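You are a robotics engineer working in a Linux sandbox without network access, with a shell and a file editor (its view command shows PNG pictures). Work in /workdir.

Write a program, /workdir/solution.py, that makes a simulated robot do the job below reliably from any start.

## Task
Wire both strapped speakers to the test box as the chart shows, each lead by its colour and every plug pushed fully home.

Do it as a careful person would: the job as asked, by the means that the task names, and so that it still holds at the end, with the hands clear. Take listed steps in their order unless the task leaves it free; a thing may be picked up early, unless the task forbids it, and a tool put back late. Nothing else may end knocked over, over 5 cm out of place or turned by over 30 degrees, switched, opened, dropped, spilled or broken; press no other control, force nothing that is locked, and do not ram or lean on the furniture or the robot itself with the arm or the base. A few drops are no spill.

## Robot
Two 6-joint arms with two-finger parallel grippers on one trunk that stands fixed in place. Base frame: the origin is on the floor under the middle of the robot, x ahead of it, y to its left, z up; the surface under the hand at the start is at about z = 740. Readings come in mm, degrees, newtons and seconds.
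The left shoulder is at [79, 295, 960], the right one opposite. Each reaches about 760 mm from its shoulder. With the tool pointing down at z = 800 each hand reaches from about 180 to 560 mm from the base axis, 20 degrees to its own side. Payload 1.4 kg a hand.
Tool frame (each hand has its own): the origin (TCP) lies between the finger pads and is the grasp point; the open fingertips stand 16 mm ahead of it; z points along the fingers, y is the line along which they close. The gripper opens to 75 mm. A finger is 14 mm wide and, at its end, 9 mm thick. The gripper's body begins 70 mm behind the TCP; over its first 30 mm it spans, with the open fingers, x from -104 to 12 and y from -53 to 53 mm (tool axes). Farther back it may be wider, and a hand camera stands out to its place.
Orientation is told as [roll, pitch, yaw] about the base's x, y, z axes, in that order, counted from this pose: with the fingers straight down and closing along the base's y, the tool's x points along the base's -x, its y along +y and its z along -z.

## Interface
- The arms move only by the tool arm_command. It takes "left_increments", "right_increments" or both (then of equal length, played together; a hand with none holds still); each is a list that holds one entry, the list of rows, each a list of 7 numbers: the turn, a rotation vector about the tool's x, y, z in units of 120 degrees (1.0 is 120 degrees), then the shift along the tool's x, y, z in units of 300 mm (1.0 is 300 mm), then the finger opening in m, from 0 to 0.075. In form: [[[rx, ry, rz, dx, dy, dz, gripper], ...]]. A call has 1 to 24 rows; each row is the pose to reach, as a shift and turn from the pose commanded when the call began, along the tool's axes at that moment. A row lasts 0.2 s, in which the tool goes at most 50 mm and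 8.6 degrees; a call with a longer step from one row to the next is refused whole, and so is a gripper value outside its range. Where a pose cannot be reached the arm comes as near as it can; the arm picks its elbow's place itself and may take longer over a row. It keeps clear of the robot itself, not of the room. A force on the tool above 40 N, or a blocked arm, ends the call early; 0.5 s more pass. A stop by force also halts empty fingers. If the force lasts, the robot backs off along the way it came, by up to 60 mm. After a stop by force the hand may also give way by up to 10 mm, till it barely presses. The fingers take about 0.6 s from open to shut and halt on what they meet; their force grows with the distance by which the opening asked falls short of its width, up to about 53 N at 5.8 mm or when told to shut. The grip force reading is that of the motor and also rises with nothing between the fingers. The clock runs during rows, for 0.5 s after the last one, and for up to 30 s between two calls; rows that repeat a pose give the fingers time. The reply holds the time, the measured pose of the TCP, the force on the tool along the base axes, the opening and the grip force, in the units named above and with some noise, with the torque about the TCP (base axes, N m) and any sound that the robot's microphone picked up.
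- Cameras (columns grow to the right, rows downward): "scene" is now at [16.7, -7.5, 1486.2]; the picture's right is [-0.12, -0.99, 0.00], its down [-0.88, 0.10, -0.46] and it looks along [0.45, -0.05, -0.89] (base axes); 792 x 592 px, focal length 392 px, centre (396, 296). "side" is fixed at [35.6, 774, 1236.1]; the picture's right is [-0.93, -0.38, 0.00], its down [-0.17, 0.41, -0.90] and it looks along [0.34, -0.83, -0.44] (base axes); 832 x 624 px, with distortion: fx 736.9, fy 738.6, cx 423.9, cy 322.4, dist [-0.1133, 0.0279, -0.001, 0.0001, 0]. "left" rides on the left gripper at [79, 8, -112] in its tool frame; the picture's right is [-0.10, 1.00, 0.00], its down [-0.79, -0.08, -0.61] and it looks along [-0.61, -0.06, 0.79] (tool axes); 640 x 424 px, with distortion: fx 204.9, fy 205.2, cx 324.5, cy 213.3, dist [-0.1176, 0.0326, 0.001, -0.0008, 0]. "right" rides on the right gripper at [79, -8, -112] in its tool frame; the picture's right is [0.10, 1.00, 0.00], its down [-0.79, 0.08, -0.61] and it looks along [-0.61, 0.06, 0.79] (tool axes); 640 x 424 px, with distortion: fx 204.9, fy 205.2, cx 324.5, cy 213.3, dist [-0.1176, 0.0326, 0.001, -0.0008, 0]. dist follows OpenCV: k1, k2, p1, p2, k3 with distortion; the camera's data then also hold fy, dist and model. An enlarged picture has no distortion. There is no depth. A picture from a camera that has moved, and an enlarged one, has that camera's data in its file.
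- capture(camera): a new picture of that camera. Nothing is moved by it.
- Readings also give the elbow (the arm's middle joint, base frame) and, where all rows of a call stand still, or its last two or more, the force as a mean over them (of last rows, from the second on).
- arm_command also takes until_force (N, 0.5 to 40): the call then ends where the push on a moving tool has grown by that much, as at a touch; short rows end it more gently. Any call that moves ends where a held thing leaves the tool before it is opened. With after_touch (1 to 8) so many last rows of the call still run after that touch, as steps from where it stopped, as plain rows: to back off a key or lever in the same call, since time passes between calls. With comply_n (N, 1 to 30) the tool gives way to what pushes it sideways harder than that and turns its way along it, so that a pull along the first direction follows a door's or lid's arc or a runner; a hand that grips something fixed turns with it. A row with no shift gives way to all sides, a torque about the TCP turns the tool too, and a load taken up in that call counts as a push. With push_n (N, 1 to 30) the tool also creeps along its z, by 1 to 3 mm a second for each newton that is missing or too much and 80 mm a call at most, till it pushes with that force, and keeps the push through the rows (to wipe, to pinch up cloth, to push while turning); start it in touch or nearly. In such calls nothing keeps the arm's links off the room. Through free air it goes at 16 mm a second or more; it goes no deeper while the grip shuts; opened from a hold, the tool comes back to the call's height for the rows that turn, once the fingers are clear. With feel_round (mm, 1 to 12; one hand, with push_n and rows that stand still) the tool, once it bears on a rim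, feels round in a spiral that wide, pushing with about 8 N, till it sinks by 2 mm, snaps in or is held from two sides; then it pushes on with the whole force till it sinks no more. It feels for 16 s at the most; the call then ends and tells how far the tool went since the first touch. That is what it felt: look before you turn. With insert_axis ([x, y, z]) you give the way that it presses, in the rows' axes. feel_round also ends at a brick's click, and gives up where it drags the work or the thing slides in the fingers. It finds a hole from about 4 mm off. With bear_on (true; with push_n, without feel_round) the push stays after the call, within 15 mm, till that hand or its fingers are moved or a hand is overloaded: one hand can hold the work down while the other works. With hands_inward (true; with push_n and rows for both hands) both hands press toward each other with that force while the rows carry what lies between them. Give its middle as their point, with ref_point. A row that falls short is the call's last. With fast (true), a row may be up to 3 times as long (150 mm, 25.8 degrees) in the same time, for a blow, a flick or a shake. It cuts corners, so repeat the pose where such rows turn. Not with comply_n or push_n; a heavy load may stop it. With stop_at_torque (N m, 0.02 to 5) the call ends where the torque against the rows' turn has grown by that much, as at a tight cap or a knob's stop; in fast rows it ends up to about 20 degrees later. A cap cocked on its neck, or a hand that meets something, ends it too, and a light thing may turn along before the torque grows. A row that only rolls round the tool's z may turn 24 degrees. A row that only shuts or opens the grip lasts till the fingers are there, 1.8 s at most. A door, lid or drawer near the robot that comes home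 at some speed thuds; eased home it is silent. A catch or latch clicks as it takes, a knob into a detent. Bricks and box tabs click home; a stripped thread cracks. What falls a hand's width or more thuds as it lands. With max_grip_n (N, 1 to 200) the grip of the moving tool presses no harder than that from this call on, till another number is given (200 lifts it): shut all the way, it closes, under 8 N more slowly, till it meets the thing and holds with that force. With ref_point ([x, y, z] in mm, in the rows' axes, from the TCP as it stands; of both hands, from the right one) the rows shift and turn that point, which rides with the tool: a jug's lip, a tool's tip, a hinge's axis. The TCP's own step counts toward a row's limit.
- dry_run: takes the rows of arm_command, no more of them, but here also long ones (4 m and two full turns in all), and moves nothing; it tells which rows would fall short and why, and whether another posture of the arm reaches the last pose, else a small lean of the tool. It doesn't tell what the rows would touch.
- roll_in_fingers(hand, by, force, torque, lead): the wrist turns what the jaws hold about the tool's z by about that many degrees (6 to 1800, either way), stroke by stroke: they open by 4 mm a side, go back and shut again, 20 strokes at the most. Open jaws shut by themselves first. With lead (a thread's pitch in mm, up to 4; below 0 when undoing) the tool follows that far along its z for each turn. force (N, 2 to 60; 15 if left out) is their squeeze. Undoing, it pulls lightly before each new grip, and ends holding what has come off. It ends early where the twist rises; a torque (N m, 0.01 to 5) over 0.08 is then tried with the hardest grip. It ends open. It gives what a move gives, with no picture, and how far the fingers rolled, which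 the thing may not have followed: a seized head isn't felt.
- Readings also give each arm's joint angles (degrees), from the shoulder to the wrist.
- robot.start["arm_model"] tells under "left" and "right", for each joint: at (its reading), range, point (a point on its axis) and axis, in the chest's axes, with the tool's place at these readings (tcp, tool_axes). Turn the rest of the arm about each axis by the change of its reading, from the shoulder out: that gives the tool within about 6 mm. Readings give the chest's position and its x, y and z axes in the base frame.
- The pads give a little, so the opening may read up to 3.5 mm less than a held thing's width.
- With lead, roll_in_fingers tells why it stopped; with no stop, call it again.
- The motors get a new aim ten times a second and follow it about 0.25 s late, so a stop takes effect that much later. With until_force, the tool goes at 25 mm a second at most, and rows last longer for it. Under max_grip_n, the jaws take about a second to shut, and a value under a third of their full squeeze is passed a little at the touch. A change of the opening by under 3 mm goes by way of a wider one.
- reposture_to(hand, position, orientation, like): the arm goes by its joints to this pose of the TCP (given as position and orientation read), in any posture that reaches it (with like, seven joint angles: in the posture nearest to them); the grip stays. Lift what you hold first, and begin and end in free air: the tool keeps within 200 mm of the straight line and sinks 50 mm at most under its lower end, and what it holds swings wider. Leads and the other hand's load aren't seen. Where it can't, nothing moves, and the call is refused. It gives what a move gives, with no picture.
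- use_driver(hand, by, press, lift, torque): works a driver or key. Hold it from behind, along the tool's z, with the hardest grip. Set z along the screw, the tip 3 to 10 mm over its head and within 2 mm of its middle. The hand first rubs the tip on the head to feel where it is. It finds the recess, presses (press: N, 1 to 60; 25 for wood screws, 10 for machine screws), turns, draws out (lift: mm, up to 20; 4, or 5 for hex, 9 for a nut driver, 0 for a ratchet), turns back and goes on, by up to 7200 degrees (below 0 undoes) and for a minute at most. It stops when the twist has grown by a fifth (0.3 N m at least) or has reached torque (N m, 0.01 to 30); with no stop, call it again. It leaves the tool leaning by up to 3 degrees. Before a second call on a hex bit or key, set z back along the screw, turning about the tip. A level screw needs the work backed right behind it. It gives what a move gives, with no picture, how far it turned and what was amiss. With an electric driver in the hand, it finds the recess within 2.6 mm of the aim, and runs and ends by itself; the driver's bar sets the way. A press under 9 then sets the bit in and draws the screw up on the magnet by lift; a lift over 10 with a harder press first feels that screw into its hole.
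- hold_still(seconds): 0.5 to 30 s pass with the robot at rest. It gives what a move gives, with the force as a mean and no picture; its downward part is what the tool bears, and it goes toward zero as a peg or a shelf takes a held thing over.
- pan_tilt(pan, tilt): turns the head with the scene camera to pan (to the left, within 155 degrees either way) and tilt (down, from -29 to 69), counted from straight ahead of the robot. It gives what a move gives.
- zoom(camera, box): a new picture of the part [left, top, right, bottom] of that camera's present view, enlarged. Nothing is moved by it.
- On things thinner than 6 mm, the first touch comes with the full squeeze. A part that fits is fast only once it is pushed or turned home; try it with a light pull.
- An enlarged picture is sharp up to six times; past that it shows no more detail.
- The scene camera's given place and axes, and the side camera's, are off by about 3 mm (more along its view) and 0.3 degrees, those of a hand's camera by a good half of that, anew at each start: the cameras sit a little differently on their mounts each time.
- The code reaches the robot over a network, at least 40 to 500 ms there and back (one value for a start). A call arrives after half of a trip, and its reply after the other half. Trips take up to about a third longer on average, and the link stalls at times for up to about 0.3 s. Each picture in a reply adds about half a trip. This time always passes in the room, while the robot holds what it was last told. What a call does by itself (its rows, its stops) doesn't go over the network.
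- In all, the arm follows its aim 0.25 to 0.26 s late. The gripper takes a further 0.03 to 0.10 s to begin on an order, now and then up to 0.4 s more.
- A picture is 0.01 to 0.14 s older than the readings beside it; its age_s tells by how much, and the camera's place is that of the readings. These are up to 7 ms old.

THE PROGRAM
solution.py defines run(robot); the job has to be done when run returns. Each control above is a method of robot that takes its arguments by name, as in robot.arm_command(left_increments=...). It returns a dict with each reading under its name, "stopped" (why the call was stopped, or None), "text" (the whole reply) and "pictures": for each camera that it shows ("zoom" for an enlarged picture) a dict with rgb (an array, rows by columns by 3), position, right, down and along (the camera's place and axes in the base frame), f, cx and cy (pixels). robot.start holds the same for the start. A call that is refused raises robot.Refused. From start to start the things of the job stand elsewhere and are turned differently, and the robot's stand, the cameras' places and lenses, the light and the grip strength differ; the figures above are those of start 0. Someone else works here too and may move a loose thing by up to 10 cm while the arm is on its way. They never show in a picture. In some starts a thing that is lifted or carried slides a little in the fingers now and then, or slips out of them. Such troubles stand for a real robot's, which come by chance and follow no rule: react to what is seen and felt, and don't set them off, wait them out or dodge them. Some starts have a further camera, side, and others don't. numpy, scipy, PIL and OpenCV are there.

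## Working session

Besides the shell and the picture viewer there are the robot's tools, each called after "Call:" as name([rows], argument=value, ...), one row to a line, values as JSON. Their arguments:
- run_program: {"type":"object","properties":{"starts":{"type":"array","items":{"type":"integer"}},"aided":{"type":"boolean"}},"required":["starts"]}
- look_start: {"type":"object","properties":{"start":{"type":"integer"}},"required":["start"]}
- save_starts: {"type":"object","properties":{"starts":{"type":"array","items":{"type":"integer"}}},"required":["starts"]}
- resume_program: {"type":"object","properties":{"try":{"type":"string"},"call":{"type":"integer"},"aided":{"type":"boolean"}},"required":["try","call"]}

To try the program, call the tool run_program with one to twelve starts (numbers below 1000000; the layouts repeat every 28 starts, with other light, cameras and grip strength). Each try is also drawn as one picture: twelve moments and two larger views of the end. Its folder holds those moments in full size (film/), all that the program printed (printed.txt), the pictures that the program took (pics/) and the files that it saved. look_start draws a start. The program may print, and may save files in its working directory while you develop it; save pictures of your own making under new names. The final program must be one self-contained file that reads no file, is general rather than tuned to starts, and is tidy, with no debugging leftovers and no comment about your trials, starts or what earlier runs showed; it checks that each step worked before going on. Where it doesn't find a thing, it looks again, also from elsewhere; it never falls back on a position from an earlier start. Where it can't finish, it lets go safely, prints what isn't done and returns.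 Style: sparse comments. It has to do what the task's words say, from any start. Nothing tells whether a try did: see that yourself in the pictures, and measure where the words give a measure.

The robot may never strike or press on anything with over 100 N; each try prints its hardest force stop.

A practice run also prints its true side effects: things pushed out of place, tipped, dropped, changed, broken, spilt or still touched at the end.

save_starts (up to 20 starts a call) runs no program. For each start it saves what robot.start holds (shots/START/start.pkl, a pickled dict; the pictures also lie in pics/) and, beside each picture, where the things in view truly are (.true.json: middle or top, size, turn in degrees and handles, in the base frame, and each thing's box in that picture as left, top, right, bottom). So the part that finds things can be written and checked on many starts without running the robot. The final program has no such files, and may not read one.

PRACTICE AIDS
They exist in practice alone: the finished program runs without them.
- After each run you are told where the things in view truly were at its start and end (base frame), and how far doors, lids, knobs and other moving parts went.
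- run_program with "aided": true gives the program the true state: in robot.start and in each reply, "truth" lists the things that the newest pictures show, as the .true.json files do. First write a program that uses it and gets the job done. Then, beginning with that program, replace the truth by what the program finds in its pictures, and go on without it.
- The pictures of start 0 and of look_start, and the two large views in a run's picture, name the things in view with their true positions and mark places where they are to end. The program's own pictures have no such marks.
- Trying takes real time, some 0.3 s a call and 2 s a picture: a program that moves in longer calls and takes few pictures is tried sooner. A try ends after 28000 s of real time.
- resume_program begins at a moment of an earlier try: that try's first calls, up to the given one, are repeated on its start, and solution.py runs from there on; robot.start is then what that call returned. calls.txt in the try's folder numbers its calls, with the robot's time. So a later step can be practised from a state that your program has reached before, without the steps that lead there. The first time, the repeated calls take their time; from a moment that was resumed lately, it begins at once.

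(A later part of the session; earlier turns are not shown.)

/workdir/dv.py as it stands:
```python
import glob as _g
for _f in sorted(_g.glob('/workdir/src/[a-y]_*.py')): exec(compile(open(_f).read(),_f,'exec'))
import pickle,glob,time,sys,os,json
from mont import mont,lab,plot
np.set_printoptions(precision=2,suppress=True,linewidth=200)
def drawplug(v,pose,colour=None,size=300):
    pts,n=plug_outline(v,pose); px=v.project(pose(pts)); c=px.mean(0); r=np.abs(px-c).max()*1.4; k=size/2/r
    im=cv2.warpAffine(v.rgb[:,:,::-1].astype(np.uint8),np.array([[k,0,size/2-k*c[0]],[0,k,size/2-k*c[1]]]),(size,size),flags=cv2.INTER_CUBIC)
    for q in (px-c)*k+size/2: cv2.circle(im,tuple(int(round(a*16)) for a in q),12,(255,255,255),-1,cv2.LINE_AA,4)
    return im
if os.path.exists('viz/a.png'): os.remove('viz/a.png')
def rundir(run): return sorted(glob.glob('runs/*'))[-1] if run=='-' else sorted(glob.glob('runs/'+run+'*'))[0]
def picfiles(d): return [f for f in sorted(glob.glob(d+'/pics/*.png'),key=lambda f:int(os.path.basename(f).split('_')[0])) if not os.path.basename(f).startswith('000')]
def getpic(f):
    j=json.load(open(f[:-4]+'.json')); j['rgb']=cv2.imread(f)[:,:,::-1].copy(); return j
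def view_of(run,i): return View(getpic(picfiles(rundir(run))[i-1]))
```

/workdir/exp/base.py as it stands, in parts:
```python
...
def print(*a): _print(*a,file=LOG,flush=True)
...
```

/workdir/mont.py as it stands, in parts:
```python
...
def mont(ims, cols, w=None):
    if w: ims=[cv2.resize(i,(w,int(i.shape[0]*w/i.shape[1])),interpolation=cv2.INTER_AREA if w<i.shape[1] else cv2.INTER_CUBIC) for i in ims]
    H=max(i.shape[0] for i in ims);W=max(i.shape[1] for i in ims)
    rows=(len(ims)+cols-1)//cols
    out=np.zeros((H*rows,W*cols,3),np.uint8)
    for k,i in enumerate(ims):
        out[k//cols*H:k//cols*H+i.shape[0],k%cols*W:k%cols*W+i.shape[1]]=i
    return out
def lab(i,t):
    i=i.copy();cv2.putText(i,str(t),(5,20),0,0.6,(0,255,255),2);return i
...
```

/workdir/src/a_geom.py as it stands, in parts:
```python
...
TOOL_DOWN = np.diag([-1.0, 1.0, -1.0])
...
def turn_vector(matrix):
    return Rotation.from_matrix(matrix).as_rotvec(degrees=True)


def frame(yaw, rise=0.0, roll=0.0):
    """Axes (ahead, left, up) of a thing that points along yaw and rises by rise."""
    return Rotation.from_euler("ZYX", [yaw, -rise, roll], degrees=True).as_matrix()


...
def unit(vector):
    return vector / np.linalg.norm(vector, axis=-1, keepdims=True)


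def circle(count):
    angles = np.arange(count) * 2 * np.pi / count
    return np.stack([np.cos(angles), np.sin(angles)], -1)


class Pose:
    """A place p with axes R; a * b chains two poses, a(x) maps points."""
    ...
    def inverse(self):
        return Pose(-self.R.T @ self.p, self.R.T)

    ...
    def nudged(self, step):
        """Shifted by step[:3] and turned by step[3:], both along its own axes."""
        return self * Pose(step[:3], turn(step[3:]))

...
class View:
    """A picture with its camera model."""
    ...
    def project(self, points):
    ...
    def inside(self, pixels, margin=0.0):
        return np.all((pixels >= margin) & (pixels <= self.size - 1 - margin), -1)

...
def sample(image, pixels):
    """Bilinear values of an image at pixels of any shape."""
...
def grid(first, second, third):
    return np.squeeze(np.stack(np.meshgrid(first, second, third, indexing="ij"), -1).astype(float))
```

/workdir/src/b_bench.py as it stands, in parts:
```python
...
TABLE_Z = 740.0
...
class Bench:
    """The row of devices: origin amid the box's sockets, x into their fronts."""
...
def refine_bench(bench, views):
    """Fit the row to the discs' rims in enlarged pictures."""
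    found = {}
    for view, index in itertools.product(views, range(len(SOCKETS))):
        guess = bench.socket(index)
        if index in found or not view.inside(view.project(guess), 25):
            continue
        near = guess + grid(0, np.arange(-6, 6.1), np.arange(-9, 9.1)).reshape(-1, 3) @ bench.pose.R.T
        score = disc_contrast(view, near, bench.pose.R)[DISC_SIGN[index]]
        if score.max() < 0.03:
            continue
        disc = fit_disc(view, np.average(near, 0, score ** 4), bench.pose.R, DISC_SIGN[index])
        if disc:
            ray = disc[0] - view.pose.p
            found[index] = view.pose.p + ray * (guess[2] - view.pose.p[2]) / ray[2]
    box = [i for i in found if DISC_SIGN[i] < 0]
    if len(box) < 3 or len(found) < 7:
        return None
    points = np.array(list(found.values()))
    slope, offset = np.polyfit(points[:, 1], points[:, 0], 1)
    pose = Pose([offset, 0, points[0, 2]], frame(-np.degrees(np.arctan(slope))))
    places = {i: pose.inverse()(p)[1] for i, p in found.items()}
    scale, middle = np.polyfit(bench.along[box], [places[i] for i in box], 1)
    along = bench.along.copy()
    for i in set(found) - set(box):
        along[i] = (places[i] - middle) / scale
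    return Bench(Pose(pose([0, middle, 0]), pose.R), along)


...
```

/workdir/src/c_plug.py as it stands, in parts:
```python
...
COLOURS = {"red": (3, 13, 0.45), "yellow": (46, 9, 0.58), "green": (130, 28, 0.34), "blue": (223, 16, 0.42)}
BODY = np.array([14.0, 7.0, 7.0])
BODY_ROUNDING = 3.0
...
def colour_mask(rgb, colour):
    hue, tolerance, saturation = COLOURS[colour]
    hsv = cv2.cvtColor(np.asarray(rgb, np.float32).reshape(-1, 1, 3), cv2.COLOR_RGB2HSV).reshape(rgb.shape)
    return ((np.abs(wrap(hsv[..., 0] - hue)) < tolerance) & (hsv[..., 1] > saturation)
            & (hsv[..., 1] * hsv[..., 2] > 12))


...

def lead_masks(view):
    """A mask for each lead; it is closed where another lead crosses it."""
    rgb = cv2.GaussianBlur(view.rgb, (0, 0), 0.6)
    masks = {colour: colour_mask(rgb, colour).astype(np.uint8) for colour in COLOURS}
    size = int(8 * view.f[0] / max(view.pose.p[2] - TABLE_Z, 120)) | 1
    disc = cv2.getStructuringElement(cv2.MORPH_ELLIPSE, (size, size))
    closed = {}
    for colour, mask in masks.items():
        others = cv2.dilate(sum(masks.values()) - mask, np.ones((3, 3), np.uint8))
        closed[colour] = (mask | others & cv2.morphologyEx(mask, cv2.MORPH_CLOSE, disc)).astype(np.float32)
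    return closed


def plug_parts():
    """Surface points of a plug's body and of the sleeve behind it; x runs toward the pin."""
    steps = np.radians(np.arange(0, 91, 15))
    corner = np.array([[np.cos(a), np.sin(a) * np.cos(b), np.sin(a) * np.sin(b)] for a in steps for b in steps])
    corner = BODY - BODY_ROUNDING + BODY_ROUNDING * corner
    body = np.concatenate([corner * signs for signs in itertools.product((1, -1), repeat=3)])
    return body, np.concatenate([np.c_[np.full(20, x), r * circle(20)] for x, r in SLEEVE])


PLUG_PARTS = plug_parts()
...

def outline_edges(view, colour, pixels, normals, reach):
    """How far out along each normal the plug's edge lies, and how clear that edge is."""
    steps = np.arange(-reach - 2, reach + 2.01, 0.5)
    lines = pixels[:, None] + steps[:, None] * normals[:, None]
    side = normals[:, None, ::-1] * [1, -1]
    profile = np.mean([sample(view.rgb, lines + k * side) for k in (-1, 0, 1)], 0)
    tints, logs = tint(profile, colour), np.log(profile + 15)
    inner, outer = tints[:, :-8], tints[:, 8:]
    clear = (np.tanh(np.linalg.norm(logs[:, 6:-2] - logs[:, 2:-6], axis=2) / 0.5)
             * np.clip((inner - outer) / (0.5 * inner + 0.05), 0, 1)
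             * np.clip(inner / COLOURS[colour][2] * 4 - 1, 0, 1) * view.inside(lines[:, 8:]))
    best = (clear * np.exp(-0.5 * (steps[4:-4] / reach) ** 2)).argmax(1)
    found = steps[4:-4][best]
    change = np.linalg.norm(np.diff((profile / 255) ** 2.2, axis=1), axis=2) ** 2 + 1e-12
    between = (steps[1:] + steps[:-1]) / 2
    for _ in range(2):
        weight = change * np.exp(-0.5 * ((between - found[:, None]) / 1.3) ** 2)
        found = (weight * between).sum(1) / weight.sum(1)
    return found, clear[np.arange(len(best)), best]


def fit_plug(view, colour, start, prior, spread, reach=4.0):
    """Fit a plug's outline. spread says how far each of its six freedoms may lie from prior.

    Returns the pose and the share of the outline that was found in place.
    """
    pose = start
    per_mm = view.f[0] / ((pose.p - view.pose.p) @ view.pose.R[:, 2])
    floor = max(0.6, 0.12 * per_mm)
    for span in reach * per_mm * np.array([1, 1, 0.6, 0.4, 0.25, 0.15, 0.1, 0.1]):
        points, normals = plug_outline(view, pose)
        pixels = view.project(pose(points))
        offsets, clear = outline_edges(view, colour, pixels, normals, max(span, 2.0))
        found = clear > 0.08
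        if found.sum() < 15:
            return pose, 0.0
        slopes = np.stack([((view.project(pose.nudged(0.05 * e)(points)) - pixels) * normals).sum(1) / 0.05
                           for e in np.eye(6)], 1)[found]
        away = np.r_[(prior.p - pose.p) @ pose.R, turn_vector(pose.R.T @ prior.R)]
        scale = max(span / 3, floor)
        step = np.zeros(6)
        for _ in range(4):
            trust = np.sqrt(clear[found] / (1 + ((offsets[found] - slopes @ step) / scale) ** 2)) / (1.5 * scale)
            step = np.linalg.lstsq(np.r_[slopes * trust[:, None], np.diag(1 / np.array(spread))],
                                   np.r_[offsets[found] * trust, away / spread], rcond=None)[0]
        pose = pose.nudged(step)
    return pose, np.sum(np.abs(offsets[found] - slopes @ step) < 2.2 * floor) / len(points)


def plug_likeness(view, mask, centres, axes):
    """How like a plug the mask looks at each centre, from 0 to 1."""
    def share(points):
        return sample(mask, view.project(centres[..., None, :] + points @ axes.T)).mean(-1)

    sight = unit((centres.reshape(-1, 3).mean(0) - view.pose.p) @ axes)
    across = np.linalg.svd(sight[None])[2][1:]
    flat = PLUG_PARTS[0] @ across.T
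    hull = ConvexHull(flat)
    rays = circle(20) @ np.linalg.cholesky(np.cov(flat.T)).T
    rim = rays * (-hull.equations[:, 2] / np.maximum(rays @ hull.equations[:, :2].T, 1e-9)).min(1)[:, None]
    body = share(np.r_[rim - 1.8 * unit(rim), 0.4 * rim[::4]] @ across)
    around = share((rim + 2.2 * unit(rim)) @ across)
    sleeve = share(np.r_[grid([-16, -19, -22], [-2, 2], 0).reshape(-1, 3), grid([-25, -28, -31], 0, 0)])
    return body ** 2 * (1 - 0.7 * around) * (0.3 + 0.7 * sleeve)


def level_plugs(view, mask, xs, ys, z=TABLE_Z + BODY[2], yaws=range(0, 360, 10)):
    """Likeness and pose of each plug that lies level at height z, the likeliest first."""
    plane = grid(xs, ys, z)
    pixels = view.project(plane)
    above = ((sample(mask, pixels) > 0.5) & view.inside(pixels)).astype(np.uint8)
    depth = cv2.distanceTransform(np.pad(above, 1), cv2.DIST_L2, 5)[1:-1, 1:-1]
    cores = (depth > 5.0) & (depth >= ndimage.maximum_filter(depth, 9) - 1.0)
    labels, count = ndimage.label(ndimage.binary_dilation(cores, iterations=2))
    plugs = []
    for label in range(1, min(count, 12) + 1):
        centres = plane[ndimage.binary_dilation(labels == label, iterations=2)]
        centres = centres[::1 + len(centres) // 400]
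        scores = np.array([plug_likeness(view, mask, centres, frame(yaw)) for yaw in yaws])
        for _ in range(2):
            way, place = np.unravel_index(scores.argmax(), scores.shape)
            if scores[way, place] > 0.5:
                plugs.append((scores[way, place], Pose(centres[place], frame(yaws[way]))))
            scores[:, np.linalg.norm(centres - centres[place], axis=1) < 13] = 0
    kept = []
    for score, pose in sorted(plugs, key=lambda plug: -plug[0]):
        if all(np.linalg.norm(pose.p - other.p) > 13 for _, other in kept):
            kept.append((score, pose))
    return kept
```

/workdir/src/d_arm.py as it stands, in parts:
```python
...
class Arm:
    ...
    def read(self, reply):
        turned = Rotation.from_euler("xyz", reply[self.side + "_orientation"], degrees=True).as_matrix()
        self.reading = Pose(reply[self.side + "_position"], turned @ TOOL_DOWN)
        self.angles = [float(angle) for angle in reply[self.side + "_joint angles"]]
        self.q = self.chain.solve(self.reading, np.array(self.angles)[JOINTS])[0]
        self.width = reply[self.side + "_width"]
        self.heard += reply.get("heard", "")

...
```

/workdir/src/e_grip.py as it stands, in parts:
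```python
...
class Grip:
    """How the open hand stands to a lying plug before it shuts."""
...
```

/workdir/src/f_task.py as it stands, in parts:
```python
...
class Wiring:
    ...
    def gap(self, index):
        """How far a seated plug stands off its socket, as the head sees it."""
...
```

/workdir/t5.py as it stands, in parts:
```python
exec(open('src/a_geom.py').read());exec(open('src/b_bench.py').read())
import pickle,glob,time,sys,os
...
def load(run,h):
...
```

View /workdir/viz/a.png

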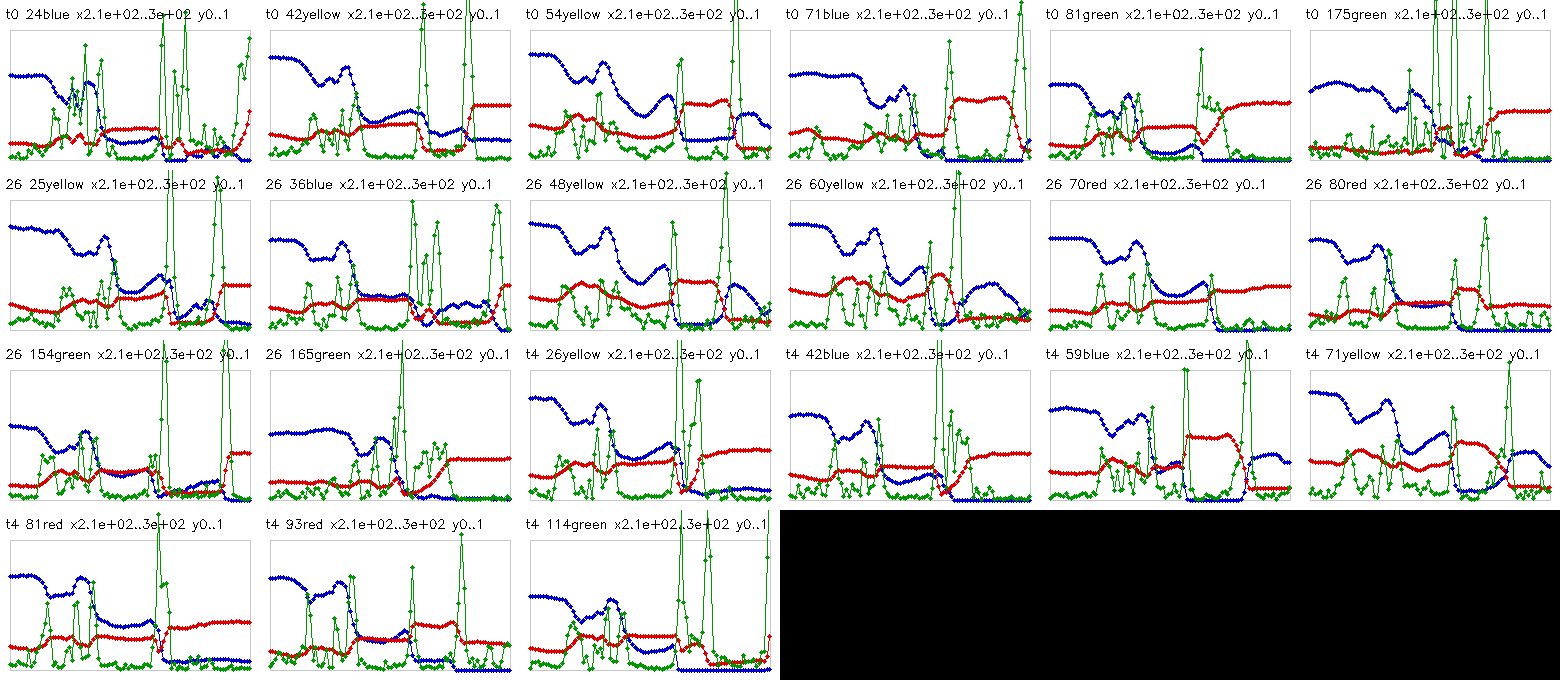

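```bash
cd /workdir && cp -r src src_v1 && python - <<'E'
import re
p='src/c_plug.py'; t=open(p).read()
a=t.index('def lead_masks'); b=t.index('def plug_parts')
t=t[:a]+'''def lead_masks(view):
    """For each lead a mask of two layers: where it shows, and where another lead may hide it."""
    rgb = cv2.GaussianBlur(view.rgb, (0, 0), 0.6)
    masks = {colour: colour_mask(rgb, colour).astype(np.uint8) for colour in COLOURS}
    rim = cv2.getStructuringElement(cv2.MORPH_ELLIPSE, (5, 5))
    return {colour: np.dstack([mask, cv2.dilate(sum(masks.values()) - mask, rim) > mask]).astype(np.float32)
            for colour, mask in masks.items()}


'''+t[b:]
a=t.index('def plug_likeness')
t=t[:a]+'''def plug_likeness(view, mask, centres, axes):
    """How like a plug the mask looks at each centre, from 0 to 1."""
    def shares(points):
        return np.moveaxis(sample(mask, view.project(centres[:, None] + points @ axes.T)).mean(1), -1, 0)

    across = np.linalg.svd(((centres.mean(0) - view.pose.p) @ axes)[None])[2][1:]
    flat = PLUG_PARTS[0] @ across.T
    hull = ConvexHull(flat)
    rays = circle(20) @ np.linalg.cholesky(np.cov(flat.T)).T
    rim = rays * (-hull.equations[:, 2] / np.maximum(rays @ hull.equations[:, :2].T, 1e-9)).min(1)[:, None]
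    body = shares(np.r_[rim - 1.8 * unit(rim), 0.4 * rim[::4]] @ across)
    around = shares((rim + 2.2 * unit(rim)) @ across)
    sleeve = shares(np.r_[grid([-16, -19, -22], [-2, 2], 0).reshape(-1, 3), grid([-25, -28, -31], 0, 0)])
    return ((body[0] + 0.8 * body[1]) ** 2 * np.minimum(body[0] / 0.55, 1) * (1 - 0.7 * around[0])
            * (0.3 + 0.7 * sleeve[0] + 0.45 * sleeve[1]))


def level_plugs(view, mask, xs, ys, z=TABLE_Z + BODY[2], yaws=range(0, 360, 10)):
    """Likeness and pose of each plug that lies level at height z, the likeliest first."""
    plane = grid(xs, ys, z)
    pixels = view.project(plane)
    own, hidden = np.moveaxis(sample(mask, pixels) * view.inside(pixels)[..., None], -1, 0)
    depth = cv2.distanceTransform(np.pad(own + hidden > 0.5, 1).astype(np.uint8), cv2.DIST_L2, 5)[1:-1, 1:-1]
    labels, count = ndimage.label((depth > 4.0) & (ndimage.uniform_filter(own, 15) > 0.35))
    plugs = []
    for label in np.argsort(-np.bincount(labels.ravel())[1:])[:10] + 1:
        centres = plane[labels == label]
        centres = centres[::1 + len(centres) // 700]
        scores = np.array([plug_likeness(view, mask, centres, frame(yaw)) for yaw in yaws])
        for _ in range(2):
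            way, place = np.unravel_index(scores.argmax(), scores.shape)
            if scores[way, place] > 0.3:
                plugs.append((scores[way, place], Pose(centres[place], frame(yaws[way]))))
            scores[:, np.linalg.norm(centres - centres[place], axis=1) < 13] = 0
    return sorted(plugs, key=lambda plug: -plug[0])


def held_pitch(views, pose):
    """Turn a held plug's pose about its lower rear edge till its far edge fits. Poses are in the tool's frame.

    The plug's top mirrors what lies ahead, so its edge is told by staying put in all views.
    """
    pivot, pitches = Pose([2 - BODY[0], 0, 1 - BODY[2]]), np.arange(-14, 18, 0.25)
    poses = [pose * pivot * Pose(R=frame(0, pitch)) * pivot.inverse() for pitch in pitches]
    edge = grid(BODY[0] - 0.8 * BODY_ROUNDING, np.arange(-3.5, 3.6, 0.5), BODY[2])
    points = np.array([turned(edge) for turned in poses])
    logs = np.array([np.log(sample(view.rgb, view.project(points)) + 15) for view in views])
    change = np.linalg.norm(ndimage.gaussian_filter1d(logs, 2.0, axis=1, order=1), axis=-1).mean(2).min(0)
    peaks = np.nonzero((change == ndimage.maximum_filter1d(change, 9)) & (change > 0.02))[0]
    note('pitch', [(float(pitches[k]), round(float(change[k]), 3)) for k in np.nonzero((change == ndimage.maximum_filter1d(change, 9)) & (change > 0.008))[0]])  #dev
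    return poses[peaks[-1]] if len(peaks) else None


'''
open(p,'w').write(t)
p='src/b_bench.py'; t=open(p).read()
t=t.replace('''    """Fit the row to the discs' rims in enlarged pictures."""''','''    """Fit the row to the discs' rims in enlarged pictures. Also returns how far off the camera's place is."""''')
t=t.replace('''    return Bench(Pose(pose([0, middle, 0]), pose.R), along)''','''    origin = pose([0, middle, 0])
    return Bench(Pose(origin, pose.R), along), (views[0].pose.p - origin) * (1 / scale - 1)''')
open(p,'w').write(t)
E
cat > t16.py <<'E'
exec(open('dv.py').read())
OUT=[]
def note(*a): OUT.append(a)
S=pickle.load(open('heldset.pkl','rb')); ims=[]
for d,k,col,side in S:
    st,log,_=pickle.load(open(d+'/rec.pkl','rb')); F=picfiles(d)
    sp=st['pictures'][side]; cam=View(dict(sp,rgb=np.zeros((4,4,3)))).pose
    rd=Pose(st[side+'_position'],Rotation.from_euler('xyz',st[side+'_orientation'],degrees=True).as_matrix()@TOOL_DOWN)
    mount=rd.inverse()*cam
    def V(i):
        v=View(getpic(F[i-1])); w=View(getpic(F[k-2])); v.pose=mount; return v
    v,u=V(k),V(k-2)
    e=Grip().held
    pose,share=fit_plug(v,col,e,e,[0.3,2,3,0.7,3,0.7],2.5)
    r=held_pitch([v,u],pose)
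    f=lambda P:'%s p%.1f'%((e.inverse()*P).p.round(1),-turn_vector((e.inverse()*P).R)[1])
    print(d[-2:],k,col,f(pose),round(share,2),OUT[-1][1],r and f(r))
    ims.append(lab(drawplug(v,r or pose,size=200),k))
cv2.imwrite('viz/a.png',mont(ims,7))
E
python t16.py
```

```text
t0 24 blue [-0.1  0.2 -1. ] p-0.0 0.72 [(-13.5, 0.085), (-11.0, 0.143), (0.0, 0.154), (14.0, 0.043), (16.75, 0.045)] [-2.3  0.2  2.2] p16.7
t0 42 yellow [-0.  -0.4 -1.1] p0.6 0.67 [(-11.5, 0.118), (-6.0, 0.009), (-0.25, 0.1)] [ 0.  -0.4 -1.2] p0.4
t0 54 yellow [-0.  -0.2 -1.3] p1.7 0.73 [(-12.25, 0.076), (-9.5, 0.026), (-4.75, 0.019), (0.0, 0.096), (6.75, 0.022), (10.25, 0.019), (12.5, 0.016), (16.25, 0.013)] [-0.8 -0.2  0. ] p8.4
t0 71 blue [-0.  -0.2 -0.6] p-3.1 0.5 [(-13.25, 0.043), (-11.0, 0.048), (-8.75, 0.058), (-6.75, 0.104), (-0.25, 0.073), (6.25, 0.009), (10.25, 0.009), (12.25, 0.015), (13.75, 0.014), (15.25, 0.027)] [-1.9 -0.2  2.5] p12.2
t0 81 green [-0.  -0.2 -1. ] p-0.0 0.64 [(-13.25, 0.086), (-11.0, 0.109), (-0.25, 0.131)] [ 0.  -0.2 -1.1] p-0.3
t0 175 green [0.  0.  0.6] p-8.9 0.7 [(-13.25, 0.026), (-10.5, 0.027), (-8.25, 0.044), (-6.0, 0.03), (-0.25, 0.247), (2.75, 0.068), (7.0, 0.012), (10.0, 0.013), (11.25, 0.015)] [-0.2  0.   1.2] p-6.1
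26 25 yellow [0.  1.9 1.7] p-0.4 0.56 [(-11.75, 0.057), (-9.5, 0.124), (-0.25, 0.065), (1.75, 0.034), (6.25, 0.039), (8.75, 0.029), (10.75, 0.044)] [-1.3  1.8  3.8] p10.4
26 36 blue [ 0.  -0.   0.8] p0.2 0.65 [(-13.0, 0.066), (-10.25, 0.1), (-0.25, 0.09), (9.0, 0.008), (16.75, 0.106)] [-2.2 -0.1  3.9] p17.0
26 48 yellow [-0.1  2.   0.9] p1.4 0.63 [(-13.0, 0.081), (-10.5, 0.084), (-5.0, 0.017), (-0.25, 0.141), (3.5, 0.018), (7.0, 0.015), (10.5, 0.117), (13.75, 0.018), (16.75, 0.019)] [-1.4  2.1  3. ] p11.9
26 60 yellow [ 0.   1.9 -0.5] p-1.6 0.68 [(-12.75, 0.043), (-10.5, 0.075), (-8.25, 0.096), (-4.0, 0.018), (-0.25, 0.149), (3.75, 0.012), (6.0, 0.017), (7.75, 0.018), (10.0, 0.012), (14.0, 0.017), (17.0, 0.019)] [ 0.   1.9 -0.6] p-1.8
26 70 red [ 0.  -0.   0.4] p1.2 0.69 [(-11.75, 0.113), (0.0, 0.072)] [ 0.  -0.   0.4] p1.2
26 80 red [-0.  -0.1  0.8] p1.6 0.65 [(-12.0, 0.139), (-0.25, 0.09), (5.25, 0.009), (9.5, 0.015), (15.5, 0.015)] [ 0.  -0.1  0.7] p1.3
26 154 green [0.1 2.1 0.3] p-0.1 0.57 [(-12.75, 0.086), (-10.5, 0.102), (-0.25, 0.098), (9.5, 0.044), (11.0, 0.036), (14.5, 0.034)] [-1.8  2.   3.1] p14.4
26 165 green [ 0.  -0.9  0.7] p-1.3 0.42 [(-11.75, 0.036), (-8.25, 0.064), (-4.75, 0.054), (-0.25, 0.153)] [ 0.  -0.9  0.7] p-1.6
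t4 26 yellow [ 0.   1.8 -0.3] p1.6 0.64 [(-12.0, 0.113), (0.0, 0.081), (6.0, 0.011)] [ 0.   1.8 -0.3] p1.6
t4 42 blue [ 0.1 -0.5  0.4] p-0.2 0.6 [(-13.0, 0.066), (-10.25, 0.115), (0.0, 0.08), (6.75, 0.064), (10.0, 0.015)] [-0.7 -0.5  1.8] p6.5
t4 59 blue [0.  2.6 0.3] p-3.0 0.55 [(-13.5, 0.054), (-10.75, 0.039), (-8.5, 0.047), (-6.25, 0.138), (-3.0, 0.013), (0.0, 0.136), (3.0, 0.019), (5.5, 0.013), (7.0, 0.011), (8.75, 0.015), (11.5, 0.021), (13.0, 0.02), (15.0, 0.018), (17.25, 0.013)] [-1.3  2.6  2.6] p8.5
t4 71 yellow [ 0.   1.6 -0.2] p-0.2 0.57 [(-12.5, 0.057), (-10.0, 0.107), (-5.75, 0.017), (-0.25, 0.158), (6.75, 0.018), (9.75, 0.017), (11.75, 0.014), (17.0, 0.018)] [ 0.1  1.6 -0.3] p-0.4
t4 81 red [-0.1 -0.5 -1.4] p0.6 0.72 [(-11.5, 0.119), (-2.5, 0.008), (0.0, 0.116), (6.0, 0.009)] [-0.1 -0.5 -1.4] p0.6
t4 93 red [ 0.  -0.4  1.7] p0.5 0.59 [(-13.5, 0.057), (-11.0, 0.164), (-0.25, 0.112), (6.25, 0.019), (8.75, 0.018), (11.25, 0.015), (15.25, 0.022)] [-2.  -0.4  4.6] p15.8
t4 114 green [-0.   2.1 -0.8] p0.6 0.66 [(-12.75, 0.077), (-10.0, 0.095), (0.0, 0.139), (4.25, 0.03), (6.75, 0.028)] [-0.8  2.1  0.5] p7.3
```

View /workdir/viz/a.png

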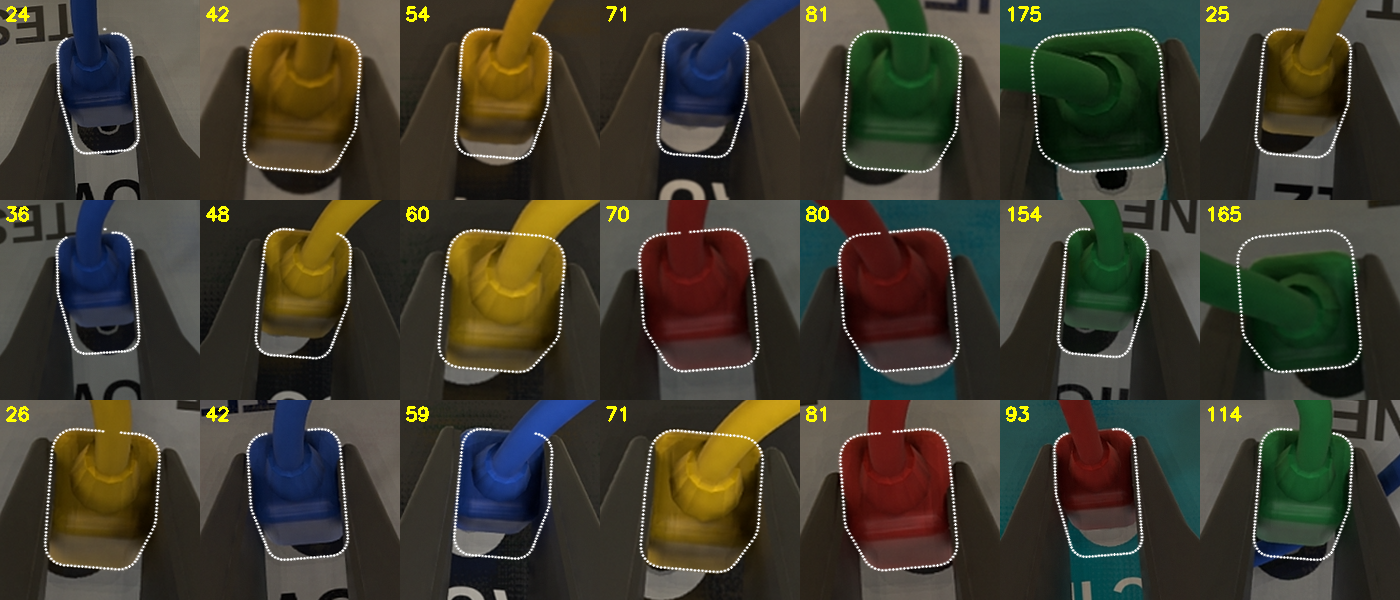

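```bash
cd /workdir && python - <<'E'
p='src/c_plug.py'; t=open(p).read()
t=t[:t.index('def held_pitch')]
t=t.replace('''def outline_edges(view, colour, pixels, normals, reach):''','''def outline_edges(view, colour, pixels, normals, reach, glare):''')
t=t.replace('''    clear = (np.tanh(np.linalg.norm(logs[:, 6:-2] - logs[:, 2:-6], axis=2) / 0.5)
             * np.clip((inner - outer) / (0.5 * inner + 0.05), 0, 1)
             * np.clip(inner / COLOURS[colour][2] * 4 - 1, 0, 1) * view.inside(lines[:, 8:]))
''','''    coloured = (np.clip((inner - outer) / (0.5 * inner + 0.05), 0, 1)
                * np.clip(inner / COLOURS[colour][2] * 4 - 1, 0, 1))
    clear = (np.tanh(np.linalg.norm(logs[:, 6:-2] - logs[:, 2:-6], axis=2) / 0.5)
             * np.maximum(coloured, 0.6 * glare[:, None]) * view.inside(lines[:, 8:]))
''')
t=t.replace('''        offsets, clear = outline_edges(view, colour, pixels, normals, max(span, 2.0))
''','''        # Seen at a low angle, the plug's top mirrors what lies ahead and loses its colour.
        eye = unit(pose.inverse()(view.pose.p))
        glare = (points[:, 0] > 0) & (points[:, 2] > BODY[2] - 1) & (0 < eye[2] < 0.35)
        offsets, clear = outline_edges(view, colour, pixels, normals, max(span, 2.0), glare)
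''')
open(p,'w').write(t)
t=open('t16.py').read()
t=t[:t.index('    pose,share')]+'''    f=lambda P:'%s p%.1f'%((e.inverse()*P).p.round(1),-turn_vector((e.inverse()*P).R)[1])
    pose,share=fit_plug(v,col,e,e,[0.3,2,2,0.7,2,0.7],2)
    fits=[fit_plug(v,col,e.nudged([0,0,z,0,pitch,0]),e,[0.3,2,6,0.7,12,0.7],2.5) for z in (0,-4,4,-8) for pitch in (0,-10,10)]
    r,s=max(fits,key=lambda x:x[1]-x[0].gap(e)[1]/200)
    print(d[-2:],k,col,f(pose),round(share,2),'|',f(r),round(s,2))
'''
open('t16.py','w').write(t)
E
python t16.py
```

```text
t0 24 blue [-0.1  0.2 -1. ] p-0.0 0.72 | [-0.1  0.2 -1.1] p-0.0 0.72
t0 42 yellow [-0.  -0.4 -1.1] p0.6 0.67 | [-0.  -0.4 -1.1] p0.6 0.67
t0 54 yellow [-0.  -0.2 -1.3] p1.7 0.73 | [-0.  -0.2 -1.3] p1.7 0.74
t0 71 blue [-0.  -0.2 -0.6] p-3.2 0.7 | [-0.1 -0.3 -0.6] p-3.3 0.7
t0 81 green [-0.  -0.3 -1. ] p-0.1 0.68 | [-0.  -0.3 -1. ] p-0.1 0.68
t0 175 green [0.1 0.  0.6] p-8.8 0.71 | [-0.   0.   0.6] p-8.9 0.7
26 25 yellow [0.  1.9 1.7] p-0.4 0.56 | [0.  1.9 1.7] p-0.4 0.57
26 36 blue [ 0.  -0.   0.7] p0.2 0.67 | [ 0.  -0.   0.7] p0.2 0.67
26 48 yellow [-0.1  2.   0.9] p1.4 0.62 | [-0.3  2.2 -1.7] p-12.9 0.71
26 60 yellow [ 0.   1.9 -0.5] p-1.6 0.68 | [ 0.   1.9 -0.5] p-1.6 0.68
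26 70 red [-0.  -0.   0.4] p1.2 0.68 | [ 0.  -0.   0.4] p1.2 0.69
26 80 red [-0.  -0.1  0.8] p1.5 0.66 | [ 0.  -0.2 -1.5] p-10.3 0.72
26 154 green [0.1 2.1 0.3] p-0.1 0.58 | [0.1 2.1 0.3] p-0.1 0.59
26 165 green [ 0.  -0.9  0.7] p-1.1 0.42 | [ 0.4 -0.7  1.9] p-8.3 0.75
t4 26 yellow [ 0.   1.8 -0.3] p1.6 0.64 | [ 0.   1.8 -0.3] p1.7 0.64
t4 42 blue [ 0.1 -0.5  0.4] p-0.2 0.61 | [ 0.1 -0.5  0.4] p-0.2 0.61
t4 59 blue [0.  2.6 0.3] p-2.9 0.56 | [-0.   2.6 -0.9] p-9.0 0.66
t4 71 yellow [ 0.   1.6 -0.2] p-0.2 0.57 | [ 0.   1.6 -0.2] p-0.2 0.57
t4 81 red [-0.1 -0.5 -1.4] p0.6 0.72 | [-0.1 -0.5 -1.4] p0.6 0.72
t4 93 red [ 0.1 -0.4  1.7] p0.5 0.59 | [ 0.  -0.4  1.7] p0.5 0.59
t4 114 green [ 0.   2.1 -0.9] p0.6 0.64 | [-0.   2.1 -0.8] p0.6 0.66
```

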